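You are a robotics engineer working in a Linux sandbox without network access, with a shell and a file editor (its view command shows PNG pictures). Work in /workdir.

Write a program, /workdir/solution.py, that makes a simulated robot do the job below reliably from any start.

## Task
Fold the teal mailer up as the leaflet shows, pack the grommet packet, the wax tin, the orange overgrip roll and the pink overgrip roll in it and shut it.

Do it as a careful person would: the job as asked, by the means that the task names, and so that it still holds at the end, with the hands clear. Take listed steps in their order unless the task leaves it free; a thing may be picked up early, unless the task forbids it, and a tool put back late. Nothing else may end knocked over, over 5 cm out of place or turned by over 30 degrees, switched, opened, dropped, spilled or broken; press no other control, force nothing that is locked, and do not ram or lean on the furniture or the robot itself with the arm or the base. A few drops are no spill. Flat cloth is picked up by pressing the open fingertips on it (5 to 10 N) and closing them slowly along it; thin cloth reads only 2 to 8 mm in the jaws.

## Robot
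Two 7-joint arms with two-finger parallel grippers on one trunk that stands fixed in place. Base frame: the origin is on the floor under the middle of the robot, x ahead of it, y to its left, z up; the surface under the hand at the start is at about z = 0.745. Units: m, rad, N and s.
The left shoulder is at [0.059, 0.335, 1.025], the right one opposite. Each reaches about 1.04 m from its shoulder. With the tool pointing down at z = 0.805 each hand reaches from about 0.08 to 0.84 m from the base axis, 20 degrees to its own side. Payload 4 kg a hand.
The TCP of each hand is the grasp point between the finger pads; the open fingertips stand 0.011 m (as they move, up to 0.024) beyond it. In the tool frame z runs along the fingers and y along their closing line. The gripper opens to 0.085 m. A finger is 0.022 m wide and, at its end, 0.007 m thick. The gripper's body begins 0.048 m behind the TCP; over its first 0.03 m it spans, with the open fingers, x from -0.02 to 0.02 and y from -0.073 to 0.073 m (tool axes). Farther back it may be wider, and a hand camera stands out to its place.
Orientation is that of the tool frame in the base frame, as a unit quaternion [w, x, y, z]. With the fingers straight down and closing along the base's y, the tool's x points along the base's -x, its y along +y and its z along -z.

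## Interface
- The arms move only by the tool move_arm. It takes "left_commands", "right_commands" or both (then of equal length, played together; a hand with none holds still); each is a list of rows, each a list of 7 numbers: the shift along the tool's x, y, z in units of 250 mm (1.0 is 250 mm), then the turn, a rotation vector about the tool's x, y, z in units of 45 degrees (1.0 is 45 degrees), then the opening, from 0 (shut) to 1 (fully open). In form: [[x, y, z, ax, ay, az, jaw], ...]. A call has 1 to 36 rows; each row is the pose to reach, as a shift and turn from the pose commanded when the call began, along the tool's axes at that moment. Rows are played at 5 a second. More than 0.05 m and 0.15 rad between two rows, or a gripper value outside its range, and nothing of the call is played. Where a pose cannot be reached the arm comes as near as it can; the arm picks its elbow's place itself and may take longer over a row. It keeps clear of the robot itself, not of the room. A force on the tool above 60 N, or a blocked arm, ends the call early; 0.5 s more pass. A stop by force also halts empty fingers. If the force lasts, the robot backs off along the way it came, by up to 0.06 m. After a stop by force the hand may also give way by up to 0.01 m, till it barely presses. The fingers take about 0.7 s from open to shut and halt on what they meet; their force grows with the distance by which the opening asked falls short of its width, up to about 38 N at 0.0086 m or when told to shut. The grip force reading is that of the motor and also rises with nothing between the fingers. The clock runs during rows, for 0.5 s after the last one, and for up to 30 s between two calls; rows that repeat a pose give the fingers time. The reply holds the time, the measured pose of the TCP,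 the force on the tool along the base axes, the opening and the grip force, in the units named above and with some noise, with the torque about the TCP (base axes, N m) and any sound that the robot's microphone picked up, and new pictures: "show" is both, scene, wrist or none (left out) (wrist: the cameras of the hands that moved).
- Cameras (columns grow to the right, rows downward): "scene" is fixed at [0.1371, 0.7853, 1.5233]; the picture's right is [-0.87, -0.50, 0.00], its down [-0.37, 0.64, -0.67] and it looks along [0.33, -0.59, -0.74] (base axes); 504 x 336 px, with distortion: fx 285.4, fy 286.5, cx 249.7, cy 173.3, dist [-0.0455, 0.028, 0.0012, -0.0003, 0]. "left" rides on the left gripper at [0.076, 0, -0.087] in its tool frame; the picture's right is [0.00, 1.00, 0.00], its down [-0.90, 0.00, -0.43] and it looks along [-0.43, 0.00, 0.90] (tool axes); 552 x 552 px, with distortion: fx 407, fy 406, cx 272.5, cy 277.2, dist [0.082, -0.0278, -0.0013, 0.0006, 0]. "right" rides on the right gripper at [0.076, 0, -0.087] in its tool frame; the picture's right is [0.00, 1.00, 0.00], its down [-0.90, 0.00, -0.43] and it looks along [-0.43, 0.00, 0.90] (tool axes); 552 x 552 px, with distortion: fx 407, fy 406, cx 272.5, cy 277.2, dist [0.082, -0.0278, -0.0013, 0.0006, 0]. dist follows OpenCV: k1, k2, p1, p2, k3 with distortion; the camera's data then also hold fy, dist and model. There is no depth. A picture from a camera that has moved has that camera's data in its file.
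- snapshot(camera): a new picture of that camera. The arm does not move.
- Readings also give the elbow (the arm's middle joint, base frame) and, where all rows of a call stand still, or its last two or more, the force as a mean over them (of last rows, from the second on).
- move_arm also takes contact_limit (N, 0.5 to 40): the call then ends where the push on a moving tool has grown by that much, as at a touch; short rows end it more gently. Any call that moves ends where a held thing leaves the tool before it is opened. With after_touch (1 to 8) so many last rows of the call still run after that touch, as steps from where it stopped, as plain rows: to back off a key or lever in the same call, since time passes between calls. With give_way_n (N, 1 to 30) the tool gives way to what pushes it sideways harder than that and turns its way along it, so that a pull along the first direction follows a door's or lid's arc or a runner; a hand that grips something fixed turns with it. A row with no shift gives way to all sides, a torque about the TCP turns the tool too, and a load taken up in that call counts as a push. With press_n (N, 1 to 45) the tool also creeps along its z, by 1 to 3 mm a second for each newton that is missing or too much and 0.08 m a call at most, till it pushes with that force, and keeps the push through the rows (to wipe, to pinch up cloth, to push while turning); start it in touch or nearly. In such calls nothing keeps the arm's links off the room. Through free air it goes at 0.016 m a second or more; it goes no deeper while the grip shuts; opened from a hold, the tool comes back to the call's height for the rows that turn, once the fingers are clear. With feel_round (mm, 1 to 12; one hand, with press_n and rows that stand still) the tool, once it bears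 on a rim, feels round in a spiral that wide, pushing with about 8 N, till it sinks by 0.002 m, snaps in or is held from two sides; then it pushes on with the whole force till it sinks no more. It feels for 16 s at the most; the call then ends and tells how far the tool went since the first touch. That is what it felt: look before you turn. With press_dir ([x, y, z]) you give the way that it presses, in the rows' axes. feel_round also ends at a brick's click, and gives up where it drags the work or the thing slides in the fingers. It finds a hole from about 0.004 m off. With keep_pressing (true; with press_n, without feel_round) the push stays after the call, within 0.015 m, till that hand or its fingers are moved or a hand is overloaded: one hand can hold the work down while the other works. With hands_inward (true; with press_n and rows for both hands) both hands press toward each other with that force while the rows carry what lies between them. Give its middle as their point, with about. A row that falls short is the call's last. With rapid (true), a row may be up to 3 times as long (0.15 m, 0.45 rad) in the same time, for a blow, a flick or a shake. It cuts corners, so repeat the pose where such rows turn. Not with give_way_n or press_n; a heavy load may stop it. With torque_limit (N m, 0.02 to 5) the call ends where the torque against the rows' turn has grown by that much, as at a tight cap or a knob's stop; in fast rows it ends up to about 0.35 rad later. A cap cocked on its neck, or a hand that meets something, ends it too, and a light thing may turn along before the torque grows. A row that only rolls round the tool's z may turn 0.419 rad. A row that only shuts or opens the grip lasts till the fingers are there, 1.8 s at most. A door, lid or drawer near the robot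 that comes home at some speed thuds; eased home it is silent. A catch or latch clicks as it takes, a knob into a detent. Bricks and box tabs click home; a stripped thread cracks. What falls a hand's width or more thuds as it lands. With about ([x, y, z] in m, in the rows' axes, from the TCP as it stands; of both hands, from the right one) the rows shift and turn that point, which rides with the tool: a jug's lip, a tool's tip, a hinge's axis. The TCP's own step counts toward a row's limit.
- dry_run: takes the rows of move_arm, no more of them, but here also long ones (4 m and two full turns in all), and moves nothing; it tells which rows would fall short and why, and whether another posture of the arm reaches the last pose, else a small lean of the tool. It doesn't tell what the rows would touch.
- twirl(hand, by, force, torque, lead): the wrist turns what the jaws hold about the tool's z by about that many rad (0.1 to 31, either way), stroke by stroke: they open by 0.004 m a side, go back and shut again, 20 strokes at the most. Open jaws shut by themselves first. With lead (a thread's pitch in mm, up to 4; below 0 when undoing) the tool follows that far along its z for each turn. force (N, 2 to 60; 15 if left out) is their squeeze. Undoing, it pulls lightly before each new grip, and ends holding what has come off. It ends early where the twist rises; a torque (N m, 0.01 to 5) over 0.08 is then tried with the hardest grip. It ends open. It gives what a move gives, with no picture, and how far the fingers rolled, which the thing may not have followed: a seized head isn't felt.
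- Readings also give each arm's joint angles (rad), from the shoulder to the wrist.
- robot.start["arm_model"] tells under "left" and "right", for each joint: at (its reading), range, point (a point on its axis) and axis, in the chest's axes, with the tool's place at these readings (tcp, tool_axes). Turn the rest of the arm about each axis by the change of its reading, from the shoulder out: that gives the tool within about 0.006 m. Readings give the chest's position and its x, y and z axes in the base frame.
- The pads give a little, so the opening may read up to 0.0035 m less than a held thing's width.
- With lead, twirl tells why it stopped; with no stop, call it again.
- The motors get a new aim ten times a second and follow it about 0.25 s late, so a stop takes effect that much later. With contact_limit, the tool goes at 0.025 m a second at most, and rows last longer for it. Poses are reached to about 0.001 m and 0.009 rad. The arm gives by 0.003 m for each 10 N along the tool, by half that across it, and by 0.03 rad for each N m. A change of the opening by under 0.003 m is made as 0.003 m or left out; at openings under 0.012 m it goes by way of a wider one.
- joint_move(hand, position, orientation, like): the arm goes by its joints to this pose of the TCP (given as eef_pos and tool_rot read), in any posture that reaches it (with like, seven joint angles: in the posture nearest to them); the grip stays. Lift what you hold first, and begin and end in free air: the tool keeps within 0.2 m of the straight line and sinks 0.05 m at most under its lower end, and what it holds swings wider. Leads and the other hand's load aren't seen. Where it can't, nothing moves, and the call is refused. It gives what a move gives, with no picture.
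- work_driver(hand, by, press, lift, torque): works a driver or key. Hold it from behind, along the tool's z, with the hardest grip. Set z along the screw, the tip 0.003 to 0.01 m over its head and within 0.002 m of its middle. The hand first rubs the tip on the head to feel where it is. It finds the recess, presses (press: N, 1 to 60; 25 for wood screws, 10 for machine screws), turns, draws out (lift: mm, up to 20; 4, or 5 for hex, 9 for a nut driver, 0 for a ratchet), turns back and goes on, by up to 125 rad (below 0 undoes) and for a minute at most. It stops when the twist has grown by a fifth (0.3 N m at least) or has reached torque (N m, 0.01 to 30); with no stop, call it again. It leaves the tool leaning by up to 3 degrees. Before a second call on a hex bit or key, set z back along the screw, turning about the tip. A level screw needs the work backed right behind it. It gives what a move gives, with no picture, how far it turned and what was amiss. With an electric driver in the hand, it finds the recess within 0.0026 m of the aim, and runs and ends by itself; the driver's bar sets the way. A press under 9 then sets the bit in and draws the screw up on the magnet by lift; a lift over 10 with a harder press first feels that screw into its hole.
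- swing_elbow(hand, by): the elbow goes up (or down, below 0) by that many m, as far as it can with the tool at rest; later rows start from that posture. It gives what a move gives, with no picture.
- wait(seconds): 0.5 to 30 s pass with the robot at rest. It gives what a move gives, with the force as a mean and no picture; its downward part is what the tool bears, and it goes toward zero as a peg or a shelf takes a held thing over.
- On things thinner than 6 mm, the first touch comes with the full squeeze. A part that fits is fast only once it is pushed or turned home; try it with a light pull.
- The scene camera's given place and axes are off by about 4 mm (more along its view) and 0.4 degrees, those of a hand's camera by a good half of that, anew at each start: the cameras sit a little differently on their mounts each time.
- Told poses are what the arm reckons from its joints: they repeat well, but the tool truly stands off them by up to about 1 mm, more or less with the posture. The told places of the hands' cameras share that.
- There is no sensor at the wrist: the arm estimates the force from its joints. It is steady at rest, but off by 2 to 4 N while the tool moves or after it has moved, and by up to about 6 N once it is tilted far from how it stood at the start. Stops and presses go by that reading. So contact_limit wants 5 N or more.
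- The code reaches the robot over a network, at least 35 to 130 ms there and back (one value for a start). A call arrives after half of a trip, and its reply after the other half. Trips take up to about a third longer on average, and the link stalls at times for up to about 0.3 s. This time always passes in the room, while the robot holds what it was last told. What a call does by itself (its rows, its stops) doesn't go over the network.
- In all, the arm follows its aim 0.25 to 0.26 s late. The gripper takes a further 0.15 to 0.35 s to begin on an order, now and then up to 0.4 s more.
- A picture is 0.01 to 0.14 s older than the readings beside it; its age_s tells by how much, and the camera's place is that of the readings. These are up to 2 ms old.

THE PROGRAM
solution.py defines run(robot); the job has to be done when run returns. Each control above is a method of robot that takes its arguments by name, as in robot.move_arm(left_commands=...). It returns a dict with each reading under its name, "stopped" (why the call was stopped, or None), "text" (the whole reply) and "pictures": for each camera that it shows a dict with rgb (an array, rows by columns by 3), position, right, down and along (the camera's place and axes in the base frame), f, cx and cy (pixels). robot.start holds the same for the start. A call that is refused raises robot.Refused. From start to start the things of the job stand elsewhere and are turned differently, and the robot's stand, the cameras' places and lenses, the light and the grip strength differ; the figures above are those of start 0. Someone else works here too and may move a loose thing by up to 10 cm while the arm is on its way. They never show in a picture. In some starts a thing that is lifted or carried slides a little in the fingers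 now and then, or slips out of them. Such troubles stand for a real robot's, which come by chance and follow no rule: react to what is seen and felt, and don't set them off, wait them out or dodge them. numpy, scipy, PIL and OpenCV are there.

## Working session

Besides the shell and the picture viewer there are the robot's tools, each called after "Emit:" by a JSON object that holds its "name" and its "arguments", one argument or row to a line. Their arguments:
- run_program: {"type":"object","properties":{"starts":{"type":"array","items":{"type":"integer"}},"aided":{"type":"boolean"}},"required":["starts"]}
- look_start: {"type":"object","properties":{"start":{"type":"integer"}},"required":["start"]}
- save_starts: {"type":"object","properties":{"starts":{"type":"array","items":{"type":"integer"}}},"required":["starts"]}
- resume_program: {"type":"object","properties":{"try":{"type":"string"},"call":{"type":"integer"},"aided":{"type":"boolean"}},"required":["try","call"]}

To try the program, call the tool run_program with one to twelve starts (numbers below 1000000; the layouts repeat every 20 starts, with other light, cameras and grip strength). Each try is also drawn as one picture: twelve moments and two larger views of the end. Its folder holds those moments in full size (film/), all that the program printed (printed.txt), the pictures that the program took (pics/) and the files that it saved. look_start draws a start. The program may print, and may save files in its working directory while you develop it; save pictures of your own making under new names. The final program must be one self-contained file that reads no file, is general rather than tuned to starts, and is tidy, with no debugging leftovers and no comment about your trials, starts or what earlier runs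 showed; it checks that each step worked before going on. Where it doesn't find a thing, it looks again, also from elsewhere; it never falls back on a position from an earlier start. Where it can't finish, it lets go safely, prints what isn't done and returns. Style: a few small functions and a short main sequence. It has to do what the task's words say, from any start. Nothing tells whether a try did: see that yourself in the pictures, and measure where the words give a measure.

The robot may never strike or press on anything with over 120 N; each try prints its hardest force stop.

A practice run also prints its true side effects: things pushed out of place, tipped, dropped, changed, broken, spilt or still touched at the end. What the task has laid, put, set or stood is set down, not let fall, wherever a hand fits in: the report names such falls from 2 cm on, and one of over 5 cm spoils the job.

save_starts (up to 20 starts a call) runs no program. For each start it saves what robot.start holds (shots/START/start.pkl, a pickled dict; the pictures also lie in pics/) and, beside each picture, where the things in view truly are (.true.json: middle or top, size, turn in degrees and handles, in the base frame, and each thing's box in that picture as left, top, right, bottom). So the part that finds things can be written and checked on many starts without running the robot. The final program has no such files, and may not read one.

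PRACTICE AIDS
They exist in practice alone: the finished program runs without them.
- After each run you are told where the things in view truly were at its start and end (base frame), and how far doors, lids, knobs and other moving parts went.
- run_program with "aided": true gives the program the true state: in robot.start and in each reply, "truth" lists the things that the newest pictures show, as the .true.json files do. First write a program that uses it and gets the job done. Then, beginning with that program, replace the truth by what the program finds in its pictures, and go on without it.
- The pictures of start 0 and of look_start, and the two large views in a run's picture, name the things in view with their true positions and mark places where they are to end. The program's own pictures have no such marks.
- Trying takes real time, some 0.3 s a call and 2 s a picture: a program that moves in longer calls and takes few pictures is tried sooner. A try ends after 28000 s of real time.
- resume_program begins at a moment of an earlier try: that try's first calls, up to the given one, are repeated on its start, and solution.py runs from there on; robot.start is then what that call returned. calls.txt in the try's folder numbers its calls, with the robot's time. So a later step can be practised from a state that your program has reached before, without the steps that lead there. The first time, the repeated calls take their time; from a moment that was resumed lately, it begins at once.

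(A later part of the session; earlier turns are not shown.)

```bash
cd /workdir && cat src/7_close.py src/8_main.py dev.py lg
```

```text
# ---------------------------------------------------------------- shutting

def wing_grip(side, lid, angle, along=87, gap=0):
    """A wing taken from above, the fingers along the lid."""
    wing = wing_panel(lid_panel(lid), side, angle)
    return Pose(wing.at(35, along), aim(-wing.across, -wing.along), gap)


def tuck_grip(lid, angle, x=62, gap=0):
    """The tuck flap taken from its right end."""
    tuck = tuck_panel(lid_panel(lid), angle)
    return Pose(tuck.at(38, x), aim(-X, -tuck.along), gap)


def leave_wing(rig, side, lid):
    clear = wing_grip(side, lid, 89, 120, 15)
    rig.go(side, wing_grip(side, lid, 89), *[wing_grip(side, lid, 89, gap=15)] * 3)
    rig.go(side, clear, Pose(clear.moved(side * 80, 0, 20).tip, wing_grip(side, lid - 15, 89).turn, 15), step=15)


def hold_left_wall(rig):
    held = touching(np.array([-108, 40, 64.5]), Z, tilt(-15, 8, X))
    travel(rig, {LEFT: [Pose([-185, 10, 160], tilt(-15, -5, X + Y)), held.moved(-15, 0, 52), held.moved(z=17)]})
    hold(rig, LEFT, held, 30, 0)


def fold_lid(rig):
    """Folds both wings in, brings them inside the side walls with the lid, and creases the lid and the tuck flap."""
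    rig.expected = {"lid": 40, "tuck": 44, "left wing": 87, "right wing": 87}
    lid, tuck = rig.state["lid"], rig.state["tuck"]
    wings = {side: rig.state[name + " wing"] for side, name in SIDE.items()}
    waiting = {side: wing_grip(side, lid, wings[side], 140, 34) for side in SIDE}
    travel(rig, {side: [Pose([side * 170, -20, 225], DOWN, 34), waiting[side].moved(side * 25, -45, 12), waiting[side]]
                 for side in SIDE})
    check_place(rig)
    pinch(rig, {side: [wing_grip(side, lid, wings[side], gap=34)] for side in SIDE})
    rig.together({side: [wing_grip(side, *key) for key in between((lid, wings[side]), (lid, 95), steps=19)[1:]
                         + between((lid, 95), (27, 95), (42, 91), steps=7)[1:]] for side in SIDE})
    leave_wing(rig, RIGHT, 42)
    travel(rig, {RIGHT: [Pose([200, -60, 190], lean(RIGHT, 0, 50), 42), tuck_grip(42, tuck, 130, 42)]})
    pinch(rig, {RIGHT: [tuck_grip(42, tuck, gap=42)]})
    leave_wing(rig, LEFT, 42)
    hold_left_wall(rig)
    rig.go(RIGHT, *(tuck_grip(*key) for key in between((41, tuck), (72, 4), (42, 8), (44, 90), (40, 46), steps=11)[1:]))
    rig.go(RIGHT, *[tuck_grip(40, 46, gap=21)] * 3, tuck_grip(40, 46, 125, 21), step=15)
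    travel(rig, {RIGHT: [Pose([190, -70, 220], lean(RIGHT, 0, 50))]})
    release(rig, LEFT)


def astride(lid, tuck, slope=None, gap=None, clear=0, on_lid=False):
    """Open fingers astride the lid's front edge, one on the tuck flap and one on the lid."""
    front, back = tuck_panel(lid_panel(lid), tuck).at(35, 0, -1.5 - clear), lid_panel(lid).at(80, 0, -1.5)
    if slope is None:
        slope, gap = np.degrees(np.arctan2(*(back - front)[:0:-1])), np.linalg.norm(back - front)
    line, up = swing(Y, Z, slope)
    middle = back - line * gap / 2 if on_lid else front + line * gap / 2
    return Pose(middle + 3 * up, about(X, slope) * tilt(17, 0, -X), gap)


def shut_lid(rig):
    """Leads the tuck flap in behind the front wall and presses the lid down."""
    rig.expected = {"lid": 90, "tuck": 90, "left wing": 89, "right wing": 89}
    lid, tuck = min(rig.state["lid"], 44) - 1, rig.state["tuck"]
    first = astride(lid, tuck, -3, 75, clear=12)
    travel(rig, {RIGHT: [Pose([150, -70, 230], tilt(35, -5, 0.6 * Y - X), 42), first.moved(30, -10, 35)]})
    check_place(rig)
    hold_left_wall(rig)
    path = [astride(*key) for key in between((lid, tuck, -3, 75), (lid + 5, 72, 0, 70), (lid + 11, 96, 3, 60))]
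    path += [astride(*key) for key in between((lid + 11, 96), (56, 111), (65, 111), (72, 109))[1:]]
    path += [astride(angle, 100, slope, gap, on_lid=True)
             for angle, slope, gap in between((72, 22, 55), (74, 18, 66), (82, 8, 70), (87, 3, 70))[1:]]
    rig.go(RIGHT, first, *path, step=6)
    pressing = touching(lid_panel(90).at(108, 10, -1.5), Z, tilt(17, -5, -X))
    rig.go(RIGHT, path[-1].moved(z=45), *[pressing.moved(z=45)] * 3, pressing.moved(z=22))
    rig.go(RIGHT, pressing.moved(z=-8), step=3)
    rig.go(RIGHT, pressing.moved(z=15), pressing.moved(60, -20, 120), step=15)
    release(rig, LEFT)


# ---------------------------------------------------------------- the job

FOLDING_PLACE, PACKING_PLACE, SHUTTING_PLACE = (450, 315, -80), (440, 240, -82), (540, 165, -87)


def stands_at(state, place, leeway):
    return np.all(np.abs([state[name] - wanted for name, wanted in zip(PLACE, place)]) < [leeway, leeway, leeway / 3])


def next_fold(state):
    """The step that the tray needs next; None once both its sides are locked."""
    ears = {side: min(state[name + " back ear"], state[name + " front ear"]) for side, name in SIDE.items()}
    loose = [side for side in SIDE if not locked(state, side)]
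    if not loose:
        return None
    if state["back"] < 42:
        return (lift_wing,) if state["left wing"] < 22 else (fold_back,)
    if not stands_at(state, FOLDING_PLACE, 25):
        return drag, FOLDING_PLACE
    if state["front"] < 50:
        return (fold_front,)
    if min(ears.values()) < 55:
        return fold_ears, RIGHT if ears[RIGHT] < 55 else LEFT
    side = loose[0]
    if len(loose) == 1 and ears[side] < 74:
        return deepen_ears, side
    return stand_side if state[SIDE[side] + " outer"] < 30 else roll_side, side


def next_pack(state):
    if not stands_at(state, PACKING_PLACE, 20):
        return drag, PACKING_PLACE
    return None


def next_shut(state):
    if state["lid"] > 85:
        return None
    if not stands_at(state, SHUTTING_PLACE, 15):
        return drag, SHUTTING_PLACE
    return (fold_lid,) if min(state["lid"], state["tuck"]) < 28 else (shut_lid,)


def carry_out(rig, next_step):
    """Does the steps that are needed, and looks after each what came of it."""
    tries = Counter()
    while step := next_step(rig.state):
        tries[step] += 1
        if tries[step] > 4:
            raise Setback(f"the step '{step[0].__name__}' does not work")
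        try:
            step[0](rig, *step[1:])
        except Setback as setback:
            print(f"Setback in '{step[0].__name__}': {setback}.")
            back_off(rig)
        look(rig)


def run(robot):
    rig, jobs = Rig(robot), {"folding": next_fold, "packing": next_pack, "shutting": next_shut}
    try:
        survey(rig)
        for job in list(jobs):
            carry_out(rig, jobs[job])
            del jobs[job]
        print("The mailer is folded, packed and shut.")
    except (Setback, robot.Refused) as setback:
        back_off(rig)
        print(f"Not done: {', '.join(jobs)} ({setback}).")


# ================= dev logging
import inspect, json, time
np.set_printoptions(precision=1, suppress=True, linewidth=250)
LOG = open('log.txt', 'w'); CALLS = [0]; TRUTH = {}; RESUME = None; STOP = None; SHOW = None
SHORT = {'back':'B','front':'F','lid':'L','tuck':'K'} | {f'{n} {p}': n[0]+q for n in SIDE.values() for p, q in zip(("back ear", "front ear", "wing", "outer", "top", "inner"), ('be','fe','W','O','T','I'))}
def say(*a): print(*a, file=LOG, flush=True)
def note_truth(reply):
    t = reply.get('truth') or []
    for x in (t['things'] if isinstance(t, dict) else t):
        n = x['name']
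        if n == 'teal mailer': TRUTH.update(x=1000*x['centre'][0], y=1000*x['centre'][1], yaw=x['yaw'], tilt=x['tilt'])
        elif 'now' in x and n.startswith('teal mailer'):
            n = n[12:].replace('lid wing', 'wing').replace('wall top', 'top').replace(' wall', '').replace(' flap', ''); TRUTH[n] = x['now']
        elif n.split()[-1] in ('roll', 'tin', 'packet'): TRUTH[n.split()[0]] = [round(1000*x['centre'][0]), round(1000*x['centre'][1]), round(1000*x['centre'][2]-745), x['yaw'], x['tilt']]
def true_line(): return ' '.join('%s=%.0f' % (SHORT.get(k, k), TRUTH[k]) for k in ['x', 'y', 'yaw', 'tilt'] + HINGES if abs(TRUTH.get(k, 0)) > .6)
def where():
    f = [f for f in inspect.stack(0)[2:] if f.function not in ('play', 'together', 'go', 'travel', 'move_arm', 'reset', '<listcomp>', 'pictures_from')]
    return '%s:%d' % (f[0].function, f[0].lineno)
class Spy:
    def __init__(s, robot): s.r = robot; s.start = robot.start; s.Refused = robot.Refused; s.rig = None
    def move_arm(s, **k):
        w = where()
        if SHOW and w.split(':')[0] in SHOW: k['show'] = 'scene'
        o = s.r.move_arm(**k); CALLS[0] += 1; s.w = w; s.k = k; s.o = o
        return o
    def joint_move(s, **k):
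        CALLS[0] += 1; o = s.r.joint_move(**k)
        if CALLS[0] < 3 or o['stopped']: say('#%d joint_move' % CALLS[0], k['hand'], o['time'], o[k['hand']+'_joint angles'], o['stopped'])
        return o
    def snapshot(s, **k):
        CALLS[0] += 1; o = s.r.snapshot(**k); note_truth(o); return o
    def __getattr__(s, n): return getattr(s.r, n)
_play = Rig.play
def play(self, rows, **options):
    try: _play(self, rows, **options)
    finally:
        s = self.robot; o = self.reply; out = []
        for h in SIDE:
            if h in rows or h in self.holds:
                m = self.measured(h); a = self.to_mailer(rows[h][-1]) if h in rows else self.aimed(h); q = o[SIDE[h]+'_joint angles']
                out.append('%s%s' % (SIDE[h][0].upper(), '%s d%s g%.0f' % (m.tip.round().astype(int), m.tip-a.tip, m.gap) if h in rows else 'hold') + ' F%s' % about(Z, -self.state['yaw']).apply(o[SIDE[h]+'_ft_force']).round().astype(int) + (' q%s' % q if abs(q[6]) > 2.95 or abs(q[5]) > 1.95 or not .15 < q[3] < 2.45 else ''))
        extra = [l[:260] for l in o['text'].split('\n') if not l.startswith(('left_', 'right_', 'chest', 'time', 'left joints', 'right joints', 'truth', 'stops so far'))]
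        if s.k.get('show'): note_truth(o); extra.append('TRUE ' + true_line())
        say('#%d' % CALLS[0], s.w, *out, *extra)
Rig.play = play
def report(name, f):
    def g(rig, *a):
        if name == 'survey' and RESUME: rig.state = RESUME; return look(rig)
        t = time.process_time(); before = dict(rig.state); ex = dict(rig.expected)
        try: return f(rig, *a)
        finally:
            st = rig.state; d = ' '.join('%s%+.1f' % (SHORT.get(k, k), st[k]-TRUTH[k]) for k in ['x', 'y', 'yaw'] + HINGES if k in TRUTH and (k in PLACE or abs(st[k]-TRUTH[k]) > 2.5))
            say('==%s #%d t=%.0f cpu=%.1f' % (name, CALLS[0], rig.reply['time'], time.process_time()-t), 'TRUE', true_line(), '| ERR' if TRUTH else '', d if TRUTH else ' '.join('%s=%.0f' % (SHORT.get(k, k), st[k]) for k in ['x', 'y', 'yaw'] + HINGES if abs(st[k]) > 1))
            say('   joints', *[rig.reply[n+'_'+k] for n in SIDE.values() for k in ('joint angles', 'elbow')])
            open('states.txt', 'a').write(json.dumps(dict(call=CALLS[0], name=name, before=before, expected=ex, state=st, truth=TRUTH)) + '\n')
            if STOP and STOP(rig): raise Setback('dev stop')
    return g
look = report('look', look); survey = report('survey', survey)
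_run = run
def run(robot): _run(Spy(robot))
#!/bin/sh
# lg RUNDIRPREFIX [grep pattern]
for d in /workdir/runs/$1*; do echo "--- $(basename $d)"; cat $d/log.txt | sed -e 's/\([0-9]\)\. /\1 /g; s/\.\]/]/g; s/  */ /g; s/\[ /[/g; s/ \]/]/g' | grep -E -e "${2:-^==|reach|stop|leant|heard|left the}" | cut -c1-${W:-260} | tail -${N:-100}; done
```

```bash
cd /workdir && cat lib.py
```

```text
import numpy as np, pickle, time
from scipy.spatial.transform import Rotation as Rot
from PIL import Image
TABLE=0.745
np.set_printoptions(suppress=True)
def quat(q): return Rot.from_quat([q[1],q[2],q[3],q[0]])
def unit(v): v=np.array(v,float); return v/np.linalg.norm(v)
def aim(z,x):
    z=unit(z); x=np.array(x,float); x=unit(x-z*(x@z)); return Rot.from_matrix(np.c_[x,np.cross(z,x),z])
def ext(jaw): return 0.011+np.sqrt(0.05715**2-(jaw*0.0425-0.0049)**2)-0.0439+0.0009*jaw
def sd(a): return np.sin(np.radians(a))
def cd(a): return np.cos(np.radians(a))
SH={'outer wall':'O','wall top':'T','inner wall':'I','back ear':'be','front ear':'fe','lid wing':'W','back wall':'B','front wall':'F','tuck flap':'K','lid':'L'}
class Stop(Exception): pass
def run(robot):
    try: main(robot)
    except Stop: print('STOP')
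class Rig:
    def __init__(s,robot):
        s.robot=robot; s.last=robot.start; s.cmd={}; s.n=0; s.log=open('log.txt','w'); s.T={}; s.known={'left':3,'right':3}; s.pd={}
        for h in('left','right'):
            s.sync(h); 
        s.jaw={h:min(1,s.last[h+'_grip_width']/0.085) for h in('left','right')}
        s.o=np.array([0,0,TABLE]); s.R=Rot.identity(); s.truth()
    def say(s,*a): print(*a,file=s.log,flush=True)
    def sync(s,h): s.cmd[h]=(np.array(s.last[h+'_eef_pos']),quat(s.last[h+'_tool_rot']))
    def truth(s):
        t=s.last.get('truth')
        if not t: return
        if isinstance(t,dict): t=t['things']
        out=[]
        for x in t:
            s.T[x['name']]=x
            if 'now' in x:
                n=x['name'].replace('teal mailer ','')
                side=n[0] if n.startswith(('left','right')) else ''
                if abs(x['now'])>0.5: out.append(side+SH[n.replace('left ','').replace('right ','')]+'=%.1f'%x['now'])
        m=s.T.get('teal mailer')
        s.say('   TRUE',m and (m['centre'],m['yaw'],m['tilt']),' '.join(sorted(set(out))))
    def frame_truth(s):
        m=s.T['teal mailer']; s.o=np.array([*m['centre'][:2],TABLE]); s.R=Rot.from_euler('z',m['yaw'],degrees=True)
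    def world(s,tip,R,jaw):
        Rw=s.R*R; return (s.o+s.R.apply(np.array(tip)/1000)-Rw.apply([0,0,ext(jaw)]),Rw,jaw)
    def tip(s,h,cmd=False):
        p,R=s.cmd[h] if cmd else (np.array(s.last[h+'_eef_pos']),quat(s.last[h+'_tool_rot']))
        return s.R.inv().apply(p+R.apply([0,0,ext(s.jaw[h])])-s.o)*1000
    def rot(s,h): return s.R.inv()*s.cmd[h][1]
    def force(s,h): return s.R.inv().apply(s.last[h+'_ft_force'])
    def move(s,left=None,right=None,step=30,turn=7,show='none',tag='',free=False,**kw):
        """waypoints (tip mm, R, jaw) in box frame; equal counts for both hands"""
        W={h:w for h,w in(('left',left),('right',right)) if w}
        cur={h:(s.tip(h,True),s.rot(h),s.jaw[h]) for h in W}; rows={h:[] for h in W}
        for i in range(len(next(iter(W.values())))):
            n=1
            for h in W:
                a,b=cur[h],W[h][i]
                n=max(n,int(np.ceil(np.linalg.norm(np.array(b[0])-a[0])/step-1e-6)),int(np.ceil(np.degrees((a[1].inv()*b[1]).magnitude())/turn-1e-6)))
            for h in W:
                a,b=cur[h],W[h][i]; r=(a[1].inv()*b[1]).as_rotvec()
                for k in range(1,n+1):
                    t=k/n; rows[h].append(s.world(a[0]+(np.array(b[0])-a[0])*t,a[1]*Rot.from_rotvec(r*t),a[2]+(b[2]-a[2])*t))
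                cur[h]=(np.array(b[0],float),b[1],b[2])
        N=len(next(iter(rows.values())))
        for i in range(0,N,36):
            args={}; start={h:(*s.cmd[h],0) for h in W}
            for h in W:
                p0,R0=s.cmd[h]
                args[h+'_commands']=[[*map(float,R0.inv().apply(p-p0)/0.25),*map(float,(R0.inv()*R).as_rotvec()/(np.pi/4)),float(j)] for p,R,j in rows[h][i:i+36]]
            s.last=s.robot.move_arm(**args,show=show if i+36>=N else 'none',**kw); s.n+=1
            for h in W:
                p,R,j=rows[h][i:i+36][-1]; s.cmd[h]=(p,R); s.jaw[h]=j
            want={h:s.tip(h,True) for h in W}; err={h:np.degrees((s.cmd[h][1].inv()*quat(s.last[h+'_tool_rot'])).magnitude()) for h in W}
            for h in W:
                if s.last['stopped'] and 'row\'s line' in s.last['text']: s.on_line(h,[start[h]]+rows[h][i:i+36])
                elif s.last['stopped'] or 'press_n' in kw: s.sync(h); s.known[h]=0
                elif free:
                    s.known[h]+=1; g=1/s.known[h]; p,R=s.cmd[h]
                    s.cmd[h]=(p+g*(np.array(s.last[h+'_eef_pos'])-p),R*Rot.from_rotvec(g*(R.inv()*quat(s.last[h+'_tool_rot'])).as_rotvec()))
            extra=[l for l in s.last['text'].split('\n') if not l.startswith(('left_','right_','chest','time','left joints','right joints','truth','stops so far'))]
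            s.say('#%d'%s.n,tag,*['%s%s d%s a%.1f F%s'%(h[0].upper(),s.tip(h).round(1),(s.tip(h)-want[h]).round(1),err[h],s.force(h).round(0)) for h in W],*['hold%s'%s.force(h).round(0) for h in s.pd if h not in W],*[e.replace('the force on the tool changed by as much as was asked; the commanded pose now lies on the row\'s line, as far along as the tool got','touch')[:200] for e in extra if 'row\'s line' not in e],'T' if 'row\'s line' in s.last['text'] else '')
            if 'out of reach' in s.last['text']: raise Stop()
            if s.last['stopped'] and 'row\'s line' not in s.last['text'] and 'held thing' not in s.last['text']: raise Stop()
            if s.last['stopped']: break
        if show!='none': s.truth()
        return s.last
    def on_line(s,h,rows):
        m=np.array(s.last[h+'_eef_pos']); best=None
        for a,b in zip(rows,rows[1:]):
            e=b[0]-a[0]; t=np.clip((m-a[0])@e/max(e@e,1e-12),0,1); p=a[0]+t*e
            if best is None or np.linalg.norm(m-p)<best[0]: best=(np.linalg.norm(m-p),p,a[1]*Rot.from_rotvec(t*(a[1].inv()*b[1]).as_rotvec()))
        s.cmd[h]=best[1:]
    def look(s,cam='scene'):
        o=s.robot.snapshot(camera=cam); s.n+=1; k=s.last; s.last=o; s.say('#%d snap'%s.n,cam); s.truth(); s.last=k; return o
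    def down(s,h): return [float(v) for v in s.cmd[h][1].inv().apply([0,0,-1])]
    def touch(s,h,x,y,R,z0=0,jaw=0):
        s.move(**{h:[([x,y,z0+5+low(R,jaw),],R,jaw)]},free=True)
        s.move(**{h:[([x,y,z0-3+low(R,jaw)],R,jaw)]},step=2,tag='table')
        return s.tip(h)[2]
    def hold(s,h,x,y,R,n=42,jaw=0,slant=0.25,z0=3):
        z=z0+low(R,jaw); p=np.array([x,y,z]); s.move(**{h:[([x,y,z+12],R,jaw),([x,y,z+7],R,jaw),([x,y,z+2],R,jaw)]},free=True,tag='near')
        f0=s.force(h)[2]; a=R.apply([0,0,1]); d=unit([-slant*a[0],-slant*a[1],-1]); s.pd[h]=p; go=9
        for k in range(3):
            s.move(**{h:[(p+d*go,R,jaw)]*2},step=3,tag='hold %.0f'%go); f=s.force(h)[2]-f0
            if f>0.88*n or go>=34: break
            go=min(34,go*min(2.5,n/max(f,1)))
    def release(s,h,up=20):
        p=s.pd.pop(h); s.move(**{h:[(p,s.rot(h),s.jaw[h]),(p+[0,0,up],s.rot(h),s.jaw[h])]},step=8,tag='release')
    def reset(s,h,tip=None):
        t=s.last['time']; p,R,_=s.world(s.tip(h) if tip is None else tip,s.rot(h),s.jaw[h]); q=R.as_quat()
        s.last=s.robot.joint_move(hand=h,position=[float(v) for v in p],orientation=[float(v) for v in q[[3,0,1,2]]],like=s.last[h+'_joint angles']); s.n+=1
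        s.cmd[h]=(np.array(p),R); s.known[h]=99; s.say('#%d reset'%s.n,h,(s.tip(h)-s.tip(h,True)).round(1),'dt %.1f'%(s.last['time']-t))
    def preload(s,h,d,first,want):
        """push along d till the arm is deflected by want mm"""
        d=unit(d); go=first
        for k in range(4):
            s.move(**{h:[(s.tip(h,True)+d*go,s.rot(h),s.jaw[h])]},step=3,tag='preload')
            go=want-(s.tip(h,True)-s.tip(h))@d
            if go<0.8: break
        return s.tip(h,True)
    def ang(s,n): return s.T['teal mailer '+n]['now']
def lean(az,el,roll=0):
    d=np.array([cd(el)*cd(az),cd(el)*sd(az),sd(el)]); up=np.array([-sd(el)*cd(az),-sd(el)*sd(az),cd(el)])
    return aim(-d,up)*Rot.from_euler('z',roll,degrees=True)
def tilt(ax,ay,cam):
    return aim([-np.tan(np.radians(ax)),-np.tan(np.radians(ay)),-1],[cd(cam),sd(cam),0])
def low(R,jaw=0):
    "height of tip centre when lowest pad corner touches"
    m=R.as_matrix(); return 11*abs(m[2,0])+(6.5+42.5*jaw)*abs(m[2,1])
def wing_pose(B,L,W,v,u,side=-1,cam=1):
    "fingertip on the wing's plane, v along the lid, u out from the hinge"
    e=np.array([side,0,0.]); d=lambda t:np.array([0,cd(t),sd(t)]); n=np.array([0,-sd(B+L),cd(B+L)]); w=e*cd(W)+n*sd(W)
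    return np.array([0,66.5,1.5])+63*d(B)+v*d(B+L)+92.4*e+u*w, aim(-w,cam*d(B+L))
CORN=np.array([[a*x,b*y,-h] for a in(-1,1) for b in(-1,1) for x,y,h in((11,6.5,0),(10,12.5,6))])
def on_face(P,n,R):
    "closed fingertip touching the face with normal n at P"
    return (P-n*(R.apply(CORN)@n).min(),R,0)
def slean(s,az,el,roll=0):
    "lean for the right side (s=1), mirrored for the left"
    return lean(az,el,roll) if s>0 else lean(180-az,el,-roll)
def ear_pose(s,e,wall,a,gap=0):
    u=np.interp(a,[0,90],[44,48]); v=np.interp(a,[0,45,100],[33,30,20])
    "s side, e +1 back/-1 front"
    up=np.array([0,e*cd(wall),sd(wall)]); inn=np.array([0,-e*sd(wall),cd(wall)]); out=np.array([s,0,0.])
    w=out*cd(a)+inn*sd(a); n=out*sd(a)-inn*cd(a)
    P=np.array([100*s,66.5*e,1.5])+u*w+v*up+(1.5+gap)*n
    return on_face(P,n,slean(s,e*np.interp(a,[0,40,150],[10,5,-30]),np.interp(a,[0,150],[40,52]),e*np.interp(a,[0,60],[-20,0])))
def side_pt(O,TI,d):
    "(x,z) on the inner wall's outer face, and its normal"
    v=lambda a:np.array([cd(a),sd(a)]); n=v(O+TI-90)
    return np.array([103.2,1.5])+63.1*v(O)+6.7*v(O+np.interp(TI,[0,30,140,165,180],[0,12,15,40,80]))+d*v(O+TI)+1.5*n,n
def roll_pose(s,O,TI,el=None,w=None,d=33,gap=0,a=30,squeeze=0):
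    P,n=side_pt(O,TI,d); Q=np.array([103.2,1.5])+a*np.array([cd(O),sd(O)])+1.5*np.array([sd(O),-cd(O)])
    if el is None: el=np.degrees(np.arctan2(Q[0]-P[0],P[1]-Q[1])); w=np.linalg.norm(P-Q)
    b=np.array([cd(el),sd(el)]); y=np.array([-sd(el),cd(el)])
    P=P+n*(gap-min(0,6.5*y@n,(12.5*y+6*b)@n)); c=P-y*w/2
    return ([s*c[0],0,c[1]],aim([-s*b[0],0,-b[1]],[0,-1,0]),max(0,w-squeeze)/85)

HAND={-1:'left',1:'right'}
def park(r,s):
    h=HAND[s]; r.move(**{h:[(r.tip(h,True)*[1,1,0]+[0,0,max(130,r.tip(h)[2])],r.rot(h),0),([s*230,-60,190],tilt(s*15,0,-90),0)]},free=True,step=45,turn=8)
def hold_base(r,s,x=35,y=-5):
    h=HAND[s]; R=slean(s,0,62)
    r.move(**{h:[([s*(x+40),y,130],R,0),([s*x,y,45],R,0)]},free=True,step=45,turn=8); r.hold(h,s*x,y,R,42)
def front(r):
    V=tilt(0,0,-90); X=30
    R=slean(-1,0,55); r.move(left=[([-120,15,130],R,0),([15,20,45],R,0)],right=[([X+60,-145,120],V,0),([X,-144,30],V,0)],free=True,step=45,turn=8)
    z=r.touch('right',X,-144,V)-0.3
    r.move(right=[([X,-143,z],V,0)]); r.hold('left',15,20,R,45); y=r.preload('right',[0,1,0],14,9)[1]
    arc=lambda a,rad,dz=0,R=V:([X,y+61.5-rad*cd(a),rad*sd(a)-dz],R,0)
    r.move(right=[arc(a,61.5) for a in range(2,45,2)],show='scene')
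    r.move(right=[arc(44,72),arc(25,80,8),arc(15,80,9)],step=8,show='scene')
    if r.ang('front wall')<12: raise Stop()
    r.move(right=[arc(a,67,10) for a in range(18,79,5)],show='scene')
    face=lambda a,gap=0:on_face(np.array([X,-66.5-50*cd(a)-(1.5+gap)*sd(a),1.5+50*sd(a)-(1.5+gap)*cd(a)]),np.array([0,-sd(a),-cd(a)]),tilt(min(20,(a-80)/1.5),0,-90))
    r.move(right=[face(a) for a in range(85,151,5)],show='scene')
    r.move(right=[face(a) for a in range(140,79,-10)]+[face(70,5),face(65,20)],show='scene')
    r.release('left')
def ear(r,s,e):
    h=HAND[s]; wall=r.ang('back wall' if e>0 else 'front wall'); p=ear_pose(s,e,wall,0,12)
    W=[([s*195,p[0][1]*.8,100],p[1],0),(p[0]+[s*40,8*e,15],p[1],0),p]
    r.move(**{h:W},free=True,step=40,turn=8)
    r.move(**{h:[ear_pose(s,e,wall,a) for a in range(0,139,6)]},show='scene')
    p=ear_pose(s,e,wall,55,10)
    r.move(**{h:[ear_pose(s,e,wall,a) for a in range(125,64,-10)]+[p,(p[0]+[s*20,0,60],p[1],0)]},show='scene')


def crease(r,s):
    h=HAND[s]; V=tilt(0,0,-90-90*s)
    r.move(**{h:[([s*252,0,120],V,0),([s*251,0,30],V,0)]},free=True,step=40,turn=8)
    z=r.touch(h,s*251,0,V)-0.3
    r.move(**{h:[([s*250,0,z],V,0)]}); x=abs(r.preload(h,[-s,0,0],10,6.5)[0])
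    arc=lambda a,rad,dz=0:([s*(x-65+rad*cd(a)),0,rad*sd(a)-dz],V,0)
    r.move(**{h:[arc(a,65) for a in range(2,47,2)]},show='scene')
    r.move(**{h:[arc(46,76),arc(25,84,8),arc(12,84,9)]},step=8)
    def at(O,TI,gap=0):
        P,n=side_pt(O,TI,61.5 if O+TI<90 else 49.5); return ([s*(P[0]+11-1+gap),0,P[1]-(12 if O+TI<90 else 0)],V,0)
    def path(*P,**k): r.move(**{h:[at(*t) for a,b in zip(P,P[1:]) for t in np.linspace(a,b,int(np.abs(np.subtract(a,b)).max()/5)+2)[1:]]},step=8,**k)
    path((0,12),(0,82),show='scene')
    path((0,82),(45,78),show='scene')
    path((45,78),(86,72),show='scene')
    path((86,72),(55,85),show='scene')
    path((55,85),(52,112),show='scene')
    path((52,112),(45,60))
    r.move(**{h:[at(40,45,20)]},show='scene')
def roll(r,s,show='scene'):
    h=HAND[s]; d=38; p=roll_pose(s,40,50,38,30,gap=15,d=d)
    r.move(**{h:[(p[0]+np.array([s*35,0,25]),p[1],p[2]),p]},free=True,step=30,turn=8)
    r.move(**{h:[roll_pose(s,*a,d=d) for a in((42,52,38,30),(54,68,36,45),(64,84,34,56))]},step=6,turn=3,show=show)
    P=[(72,98),(78,110),(84,128),(89,150),(90,170),(90,180)]
    r.move(**{h:[roll_pose(s,*P[0],d=d)]},step=5,turn=3,show=show)
    for a,b in zip(P,P[1:]):
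        r.move(**{h:[roll_pose(s,*t,squeeze=1,d=d) for t in np.linspace(a,b,5)[1:]]},step=6,turn=3,show=show); r.say('   w %.1f'%(r.last[h+'_grip_width']*1000),r.last[h+'_grip_force'])
        if r.force(h)[2]>30: raise Stop()
    p=(np.array([s*100,0,29.]),tilt(0,0,-90))
    r.move(**{h:[(p[0],p[1],0)]*3},show=show); r.say('   w %.1f'%(r.last[h+'_grip_width']*1000),r.last[h+'_grip_force'])
    r.move(**{h:[(p[0]-[0,0,10],p[1],0)]},step=2,show='both'); r.say('   w %.1f'%(r.last[h+'_grip_width']*1000),r.last[h+'_grip_force'])
    r.move(**{h:[(p[0],p[1],.25)]*3},show=show)
    r.move(**{h:[(p[0]+np.array([0,0,70]),p[1],.25)]},show='both')
def ear_press(r,s,B,F,be=70):
    h=HAND[s]; R=tilt(s*5,0,-90-90*s+180*0); u=53*sd(be); X=s*(100+53*cd(be))
    def at(t,dz=0,lead=0):
        b,f=B+(91-B)*t,F+(91-F)*t; Y=lambda a:66.5+49.5*cd(a)-u*sd(a); Z=lambda a:1.5+49.5*sd(a)+u*cd(a)
        return ([X,(Y(b)-Y(f))/2,(Z(b)+Z(f))/2+dz],R,(Y(b)+Y(f)-13)/85)
    r.move(**{h:[([X,0,125],R,at(0)[2]),at(0,10)]},free=True,step=30,turn=8)
    r.move(**{h:[at(0,-1)]},step=4,show='both')
    T=np.linspace(0,1,17); r.move(**{h:[(*at(t,-1.5)[:2],at(min(1,t+.06))[2]) for t in T[1:]]},show='both')
    r.pd[h]=np.array(at(1)[0])
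    r.move(**{h:[at(1,-12)]},step=3,show='scene')
def press_pose(s,t,B,F,dz=0,lead=0,be=70):
    R=tilt(s*5,0,-90-90*s); u=53*sd(be); X=s*(100+53*cd(be))
    Y=lambda a:66.5+49.5*cd(a)-u*sd(a); Z=lambda a:1.5+49.5*sd(a)+u*cd(a)
    b,f=B+(91-B)*t,F+(91-F)*t; t2=min(1,t+lead); b2,f2=B+(91-B)*t2,F+(91-F)*t2
    return (np.array([X,(Y(b)-Y(f))/2,(Z(b)+Z(f))/2+dz]),R,(Y(b2)+Y(f2)-13)/85)
def wall_pt(O,T,I,d):
    v=lambda a:np.array([cd(a),sd(a)]); n=v(O+T+I-90)
    return np.array([103.2,1.5])+63.1*v(O)+6.7*v(O+T)+d*v(O+T+I)+1.5*n,n
def rp(s,O,T,I,d,el=None,w=None,gap=0,down=0,a=30,squeeze=0):
    P,n=wall_pt(O,T,I,d); Q=np.array([103.2,1.5])+a*np.array([cd(O),sd(O)])+1.5*np.array([sd(O),-cd(O)])
    if el is None: el=np.degrees(np.arctan2(Q[0]-P[0],P[1]-Q[1])); w=np.linalg.norm(P-Q)
    b=np.array([cd(el),sd(el)]); y=np.array([-sd(el),cd(el)])
    P=P+n*(gap-min(0,6.5*y@n,(12.5*y+6*b)@n)); c=P-y*w/2
    return (np.array([s*c[0],0,c[1]-down]),aim([-s*b[0],0,-b[1]],[0,-1,0]),max(0,w-squeeze)/85)
def stand_side(r,s):
    h=HAND[s]; V=tilt(0,0,-90-90*s)
    r.move(**{h:[([s*252,0,120],V,0),([s*251,0,30],V,0)]},free=True,step=40,turn=8)
    z=r.touch(h,s*251,0,V)-0.3
    r.move(**{h:[([s*250,0,z],V,0)]}); x=abs(r.preload(h,[-s,0,0],11,6.5)[0])
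    arc=lambda a,rad,dz=0:([s*(x-65+rad*cd(a)),0,rad*sd(a)-dz],V,0)
    r.move(**{h:[arc(a,65) for a in range(2,47,2)]},show='scene')
    r.move(**{h:[arc(46,76),arc(25,84,8),arc(12,84,9)]},step=8)
    def edge(O,TI):
        P,n=side_pt(O,TI,61.5); return ([s*(P[0]+11-3),0,P[1]-10],V,0)
    def face(O,TI):
        P,n=side_pt(O,TI,51.5); return ([s*(P[0]+11-3),0,P[1]],V,0)
    r.move(**{h:[edge(O,TI) for O,TI in((2,13),(10,22),(18,28),(34,36),(48,42))]+[face(O,TI) for O,TI in((60,48),(70,52),(80,56))]},step=6,show='scene')
    r.move(**{h:[face(O,TI) for O,TI in((70,50),(52,38))]+[edge(40,22),([s*240,0,90],V,0)]},step=12,show='scene')
def seq(K,n=4): return [t for a,b in zip(K,K[1:]) for t in np.linspace(a,b,n+1)[1:]]
def raise_wall(r,s,B=None,F=None):
    h=HAND[s]; g=HAND[-s]; d=14; pp=lambda *a,**k:press_pose(-s,*a,B=B,F=F,**k)
    p=rp(s,43,3,16,d,28,20,gap=12); W={h:[(p[0]+np.array([s*65,0,35]),p[1],p[2]),p]}
    if B: q=pp(0,dz=10); W[g]=[(q[0]+[0,0,45],q[1],q[2]),q]
    r.move(**W,free=True,step=30,turn=8)
    K=np.array([(0,43,3,16,28,20,-1),(.25,62,4,19,29,28,-1.5),(.6,80,5,21,30,36,-2.5),(1,89,8,24,32,46,-4)])
    T=[K[0]]+seq(K,5); W={h:[rp(s,*t[1:4],d,*t[4:6]) for t in T]}
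    if B: W[g]=[pp(t[0],dz=t[6],lead=.06) for t in T]
    r.move(**W,step=6,turn=3,show='scene')
    if B: r.pd[g]=pp(1)[0]; r.move(**{g:[pp(1,dz=-18)]},step=3,show='scene')
def roll_side(r,s):
    h=HAND[s]; d=14
    K=[(89,8,24,0),(91,20,35,1),(91,50,42,4),(91,80,42,8),(91,100,22,16)]
    r.move(**{h:[rp(s,*t[:3],d,32,46,down=t[3]) for t in seq(K)]},step=4,turn=3,show='scene')
    r.move(**{h:[rp(s,90,90,30,d,32,46),rp(s,88,60,22,d,32,46,gap=3),rp(s,87,60,20,38,gap=4)]},step=6,turn=3,show='scene')
    d=38; P=[(87,60,20),(89,70,35),(90,80,55),(90,78,78),(90,72,98),(90,76,104)]
    for a,b in zip(P,P[1:]):
        r.move(**{h:[rp(s,*t,d,squeeze=1) for t in seq([a,b])]},step=6,turn=3,show='scene'); r.say('   w %.1f'%(r.last[h+'_grip_width']*1000),r.last[h+'_grip_force'])
    p=np.array([s*100,0,29.]); V=tilt(0,0,-90)
    r.move(**{h:[(p,V,0)]*3},show='scene'); r.say('   w %.1f'%(r.last[h+'_grip_width']*1000),r.last[h+'_grip_force'])
    r.move(**{h:[(p,V,.5)]*3+[([s*100,0,85],V,.5)]},show='scene')
    r.move(**{h:[([s*97,0,85],V,0)]*2+[([s*97,0,74],V,0)]})
    r.move(**{h:[([s*97,0,52],V,0)]},step=3,show='scene'); r.pd[h]=np.array([s*97,0,66.])
def ears_again(r,s):
    h=HAND[s]; R=tilt(s*18,-4,-90-90*s)
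    def at(a,gap=0):
        X=100+50*cd(a)+1.5*sd(a)+10+gap; Y=66.5-50*sd(a)+1.5*cd(a)
        return ([s*X,0,38],R,np.interp(a,[66,90,120,150],[16,11,11,28])/42.5)
    r.move(**{h:[([s*125,0,90],R,at(66)[2]),([s*150,0,70],R,at(66)[2]),at(60,10)]},free=True,step=20)
    r.move(**{h:[at(a) for a in range(66,151,6)]+[at(150)]},show='scene')
    r.move(**{h:[at(a) for a in range(138,77,-12)]+[at(70,8),([s*150,0,100],R,0)]},show='scene')

def lid_pt(X,L,v,u=0):
    return np.array([X,69-v*sd(L)-u*cd(L),64.5+v*cd(L)-u*sd(L)])
def wing_grip(s,L,W,v=87,u=35,out=0):
    d=np.array([0,-sd(L),cd(L)]); n=np.array([0,-cd(L),-sd(L)]); w=np.array([s,0,0])*cd(W)+n*sd(W)
    return lid_pt(s*(92.4+out),L,v)+u*w,aim(-d,-w)
def tuck_grip(L,K,X=62,u=38):
    t=np.array([0,-sd(L+K),cd(L+K)])
    return lid_pt(X,L,129.5)+u*t,aim([-1,0,0],-t)
def tuck_push(L,K,u=30,gap=0,X=0):
    t=np.array([0,-sd(L+K),cd(L+K)]); n=np.array([0,cd(L+K),sd(L+K)])
    return on_face(lid_pt(X,L,129.5)+u*t+(1.5+gap)*n,n,tilt(12,-np.interp(L+K,[90,180],[5,25]),-90))
def carry(r,x,y,yaw):
    V=tilt(0,0,-90); p=np.array([-100,0,35.])
    r.move(left=[(r.tip('left')*[1,1,0]+[0,0,max(110,r.tip('left')[2])],r.rot('left'),0),(p+[0,0,70],V,.4),(p,V,.4)],free=True); r.move(left=[(p,V,0)])
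    r.o=np.array([x,y,TABLE]); r.R=Rot.from_euler('z',yaw,degrees=True)
    r.move(left=[(r.tip('left',True)+[0,0,3],r.rot('left'),0),(p+[0,0,3],V,0),(p,V,0)],step=20,turn=4,show='scene'); r.move(left=[(p,V,.4)]); r.move(left=[(p+[0,0,80],V,.4)])
def leave_wing(r,s,L):
    h=HAND[s]; r.move(**{h:[(*wing_grip(s,L,89),0),(*wing_grip(s,L,89),.17)]},show='scene')
    r.move(**{h:[(*wing_grip(s,L,89,v=120),.17),(wing_grip(s,L,89,v=120,out=80)[0]+[0,0,20],wing_grip(s,L-15,89)[1],.17)]},step=15,show='scene')
def wings(r,Lmax=42):
    both=lambda f:{HAND[s]:f(s) for s in(-1,1)}
    r.move(**both(lambda s:[(np.array([s*170,-20,215]),tilt(0,0,-90),.4),(np.array([s*150,20,215]),wing_grip(s,0,0)[1],.4),(*wing_grip(s,0,0,v=140),.4)]),free=True,step=40,turn=8)
    r.move(**both(lambda s:[(*wing_grip(s,0,0),.4)]),step=20)
    r.move(**both(lambda s:[(*wing_grip(s,0,0),0)]))
    r.move(**both(lambda s:[(*wing_grip(s,0,W),0) for W in range(5,96,5)]),show='scene')
    r.move(**both(lambda s:[(*wing_grip(s,L,np.interp(L,[27,40],[95,91])),0) for L in range(3,Lmax+1,3)]),show='scene')
def tuck(r,L=42):
    leave_wing(r,1,L)
    r.move(right=[(np.array([200,-60,190]),slean(1,0,50),.5),(*tuck_grip(L,0,X=130),.5)],free=True,step=40,turn=8,show='scene')
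    r.move(right=[(*tuck_grip(L,0),.5)],step=20); r.move(right=[(*tuck_grip(L,0),0)],show='scene')
    leave_wing(r,-1,L)
    r.move(right=[(*tuck_grip(L+K/9,K),0) for K in range(5,91,5)],show='scene')
    r.move(right=[(*tuck_grip(*t),0) for t in seq([(52,90),(55,45),(76,35)],8)],show='scene')
    r.move(right=[(*tuck_grip(*t),0) for t in seq([(76,35),(44,44)],8)]+[(*tuck_grip(44,44),.2)],show='scene')
    r.move(right=[(*tuck_grip(44,44,X=120),.2)],step=15,show='scene')
def shut(r,L=46,K=46):
    R=tilt(-15,12,90); p=tuck_push(L,K,gap=12)
    r.move(left=[(np.array([-120,110,200]),R,0),(np.array([-10,100,130]),R,0),(np.array([0,88,40]),R,0),(np.array([0,82,35]),R,0)],free=True)
    r.move(right=[(np.array([150,-60,240]),slean(1,0,50),0),(p[0]+[20,0,50],p[1],0),p],free=True,step=40,turn=8,show='scene')
    P=[(L,K),(L+3,70),(L+6,92),(57,106),(68,106),(75,104)]
    for a,b in zip(P,P[1:]): r.move(right=[tuck_push(*t) for t in seq([a,b])],step=6,show='scene')
    p=tuck_push(75,95,gap=15); V=tilt(12,-8,-90)
    r.move(right=[p,(p[0]+[0,0,55],V,0),(lid_pt(0,70,108)+[0,0,12],V,0)],step=15,show='scene')
    r.move(right=[(lid_pt(0,L,108)+[0,0,3],V,0) for L in range(75,91,3)],show='scene')
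    r.move(right=[(lid_pt(0,90,108)+[0,0,-6],V,0)],step=3,show='scene')
    r.move(right=[(lid_pt(30,90,108)+[0,0,80],V,0)],left=[(np.array([-20,110,140]),R,0)],show='both')

def pack(r,name,X,Y,w,az):
    t=r.T[name]; c=r.R.inv().apply(np.array(t['centre'])-r.o)*1000; c[2]=9+5
    V=tilt(0,-10,-90); R=Rot.from_euler('z',az+90,degrees=True)*V; jaw=(w+22)/85
    r.move(right=[(r.tip('right')*[1,1,0]+[0,0,130],r.rot('right'),jaw),(c+[0,0,110],R,jaw),(c,R,jaw)],free=True,step=40,turn=8)
    g=(w-5)/85; r.move(right=[(c,R,g)]); r.say('   w %.1f'%(r.last['right_grip_width']*1000),r.last['right_grip_force'])
    p=np.array([X,Y,8.5])
    r.move(right=[(c+[0,0,90],R,g),(p+[0,0,90],V,g),(p+[0,0,10],V,g),(p,V,g)],step=30,turn=8); r.say('   w %.1f'%(r.last['right_grip_width']*1000),r.force('right').round())
    r.move(right=[(p,V,(w+7)/85)]); r.move(right=[(p+[0,0,110],V,(w+7)/85)],show='scene')
def hold_wall(r,n=30):
    R=tilt(-15,8,0); x,y=-108,40
    r.move(left=[(np.array([-185,10,160]),tilt(-15,-5,45),0),(np.array([x-15,y,120]),R,0),(np.array([x,y,85]),R,0)],free=True,step=30,turn=8)
    r.hold('left',x,y,R,n,z0=64.5,slant=0)
def tuck2(r,L=41):
    r.move(right=[(*tuck_grip(*t),0) for t in seq([(L,0),(72,4)],10)],show='scene')
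    r.move(right=[(*tuck_grip(*t),0) for t in seq([(72,4),(42,8),(44,90)],12)],show='scene')
    r.move(right=[(*tuck_grip(*t),0) for t in seq([(44,90),(40,46)],8)]+[(*tuck_grip(40,46),.25)],show='scene')
    r.move(right=[(*tuck_grip(40,46,X=120),.25)],step=15,show='scene')
def shut2(r,L,K,X=-40):
    tp=lambda *a,**k:tuck_push(*a,X=X,**k)
    p=tp(L,K,gap=12)
    r.move(right=[(np.array([150,-70,230]),slean(1,0,50),0),(p[0]+[30,-10,35],p[1],0),p],free=True,step=40,turn=8,show='scene')
    P=[(L,K),(L+5,70),(L+12,92),(57,106),(68,106),(75,104)]
    for a,b in zip(P,P[1:]): r.move(right=[tp(*t) for t in seq([a,b])],step=6,show='scene')
    p=tp(75,95,gap=15); V=tilt(15,-12,-90)
    r.move(right=[p,(p[0]+[0,0,55],V,0),(lid_pt(0,70,108)+[0,0,12],V,0)],step=15,show='scene')
    r.move(right=[(lid_pt(0,L,108)+[0,0,3],V,0) for L in range(75,91,3)],show='scene')
    r.move(right=[(lid_pt(0,90,108)+[0,0,-4],V,0)],step=3,show='scene')
    r.move(right=[(lid_pt(30,90,108)+[0,0,80],V,0)],show='scene')
    r.release('left',60)
def tuck_push(L,K,u=35,gap=0,X=0):
    t=np.array([0,-sd(L+K),cd(L+K)]); n=np.array([0,cd(L+K),sd(L+K)]); R=tilt(12,-np.interp(L+K,[90,180],[8,25]),-90)
    return (lid_pt(X,L,129.5)-[0,1.5,0]+u*t+(1.5+gap)*n-R.apply([-11,6.5,0])*[0,1,1],R,0)
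def shut2(r,L,K,X=-30):
    tp=lambda *a,**k:tuck_push(*a,X=X,**k)
    p=tp(L,K,gap=16)
    r.move(right=[(np.array([150,-70,230]),slean(1,0,50),0),(p[0]+[30,-10,35],p[1],0),p],free=True,step=40,turn=8,show='scene')
    P=[(L,K),(L+5,72),(L+11,97),(56,113),(65,113),(71,111)]
    for a,b in zip(P,P[1:]): r.move(right=[tp(*t) for t in seq([a,b])],step=6,show='scene')
    p=tp(70,95,gap=8); V=tilt(15,-12,-90)
    r.move(right=[p,(p[0]+[0,0,70],V,0),(lid_pt(0,68,108)+[0,0,12],V,0)],step=15,show='scene')
    r.move(right=[(lid_pt(0,L,108)+[0,0,3],V,0) for L in range(72,91,3)],show='scene')
    r.move(right=[(lid_pt(0,90,108)+[0,0,-5],V,0)],step=3,show='scene')
    r.move(right=[(lid_pt(30,90,108)+[0,0,80],V,0)],show='scene')
    r.release('left',60)
def straddle(L,K,phi=None,w=None,gap=0,X=0):
    t=np.array([-sd(L+K),cd(L+K)]); n=np.array([cd(L+K),sd(L+K)])
    A=lid_pt(X,L,129.5)[1:]-[1.5,0]+35*t+(1.5+gap)*n; B=lid_pt(X,L,80,-1.5)[1:]-[1.5,0]
    if phi is None: phi=np.degrees(np.arctan2(*(B-A)[::-1])); w=np.linalg.norm(B-A)
    c=A+w/2*np.array([cd(phi),sd(phi)]) if gap is not False else B-w/2*np.array([cd(phi),sd(phi)])
    return np.array([X,c[0]-3*sd(phi),c[1]+3*cd(phi)]),Rot.from_euler('x',phi,degrees=True)*tilt(17,0,180),w/85
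def shut3(r,L,K):
    p=straddle(L,K,-3,75,gap=12)
    r.move(right=[(np.array([150,-70,230]),tilt(35,-5,150),.5),(p[0]+[30,-10,35],p[1],p[2]),p],free=True,step=40,turn=8,show='scene')
    P=[(L,K,-3,75),(L+5,72,0,70),(L+11,96,3,60)]
    for a,b in zip(P,P[1:]): r.move(right=[straddle(*t) for t in seq([a,b])],step=6,show='scene')
    P=[(L+11,96),(56,111),(65,111),(72,109)]
    for a,b in zip(P,P[1:]): r.move(right=[straddle(*t) for t in seq([a,b])],step=6,show='scene')
    P=[(72,22,55),(74,18,66),(82,8,70),(90,0,70)]
    for a,b in zip(P,P[1:]): r.move(right=[straddle(t[0],100,t[1],t[2],gap=False) for t in seq([a,b])],step=6,show='scene')
    p=straddle(90,100,0,70,gap=False)
    r.move(right=[(p[0]-[0,0,10],p[1],p[2])],step=3,show='scene')
    r.move(right=[(p[0]+[0,0,80],p[1],p[2])],show='scene')
    r.release('left',60)
```

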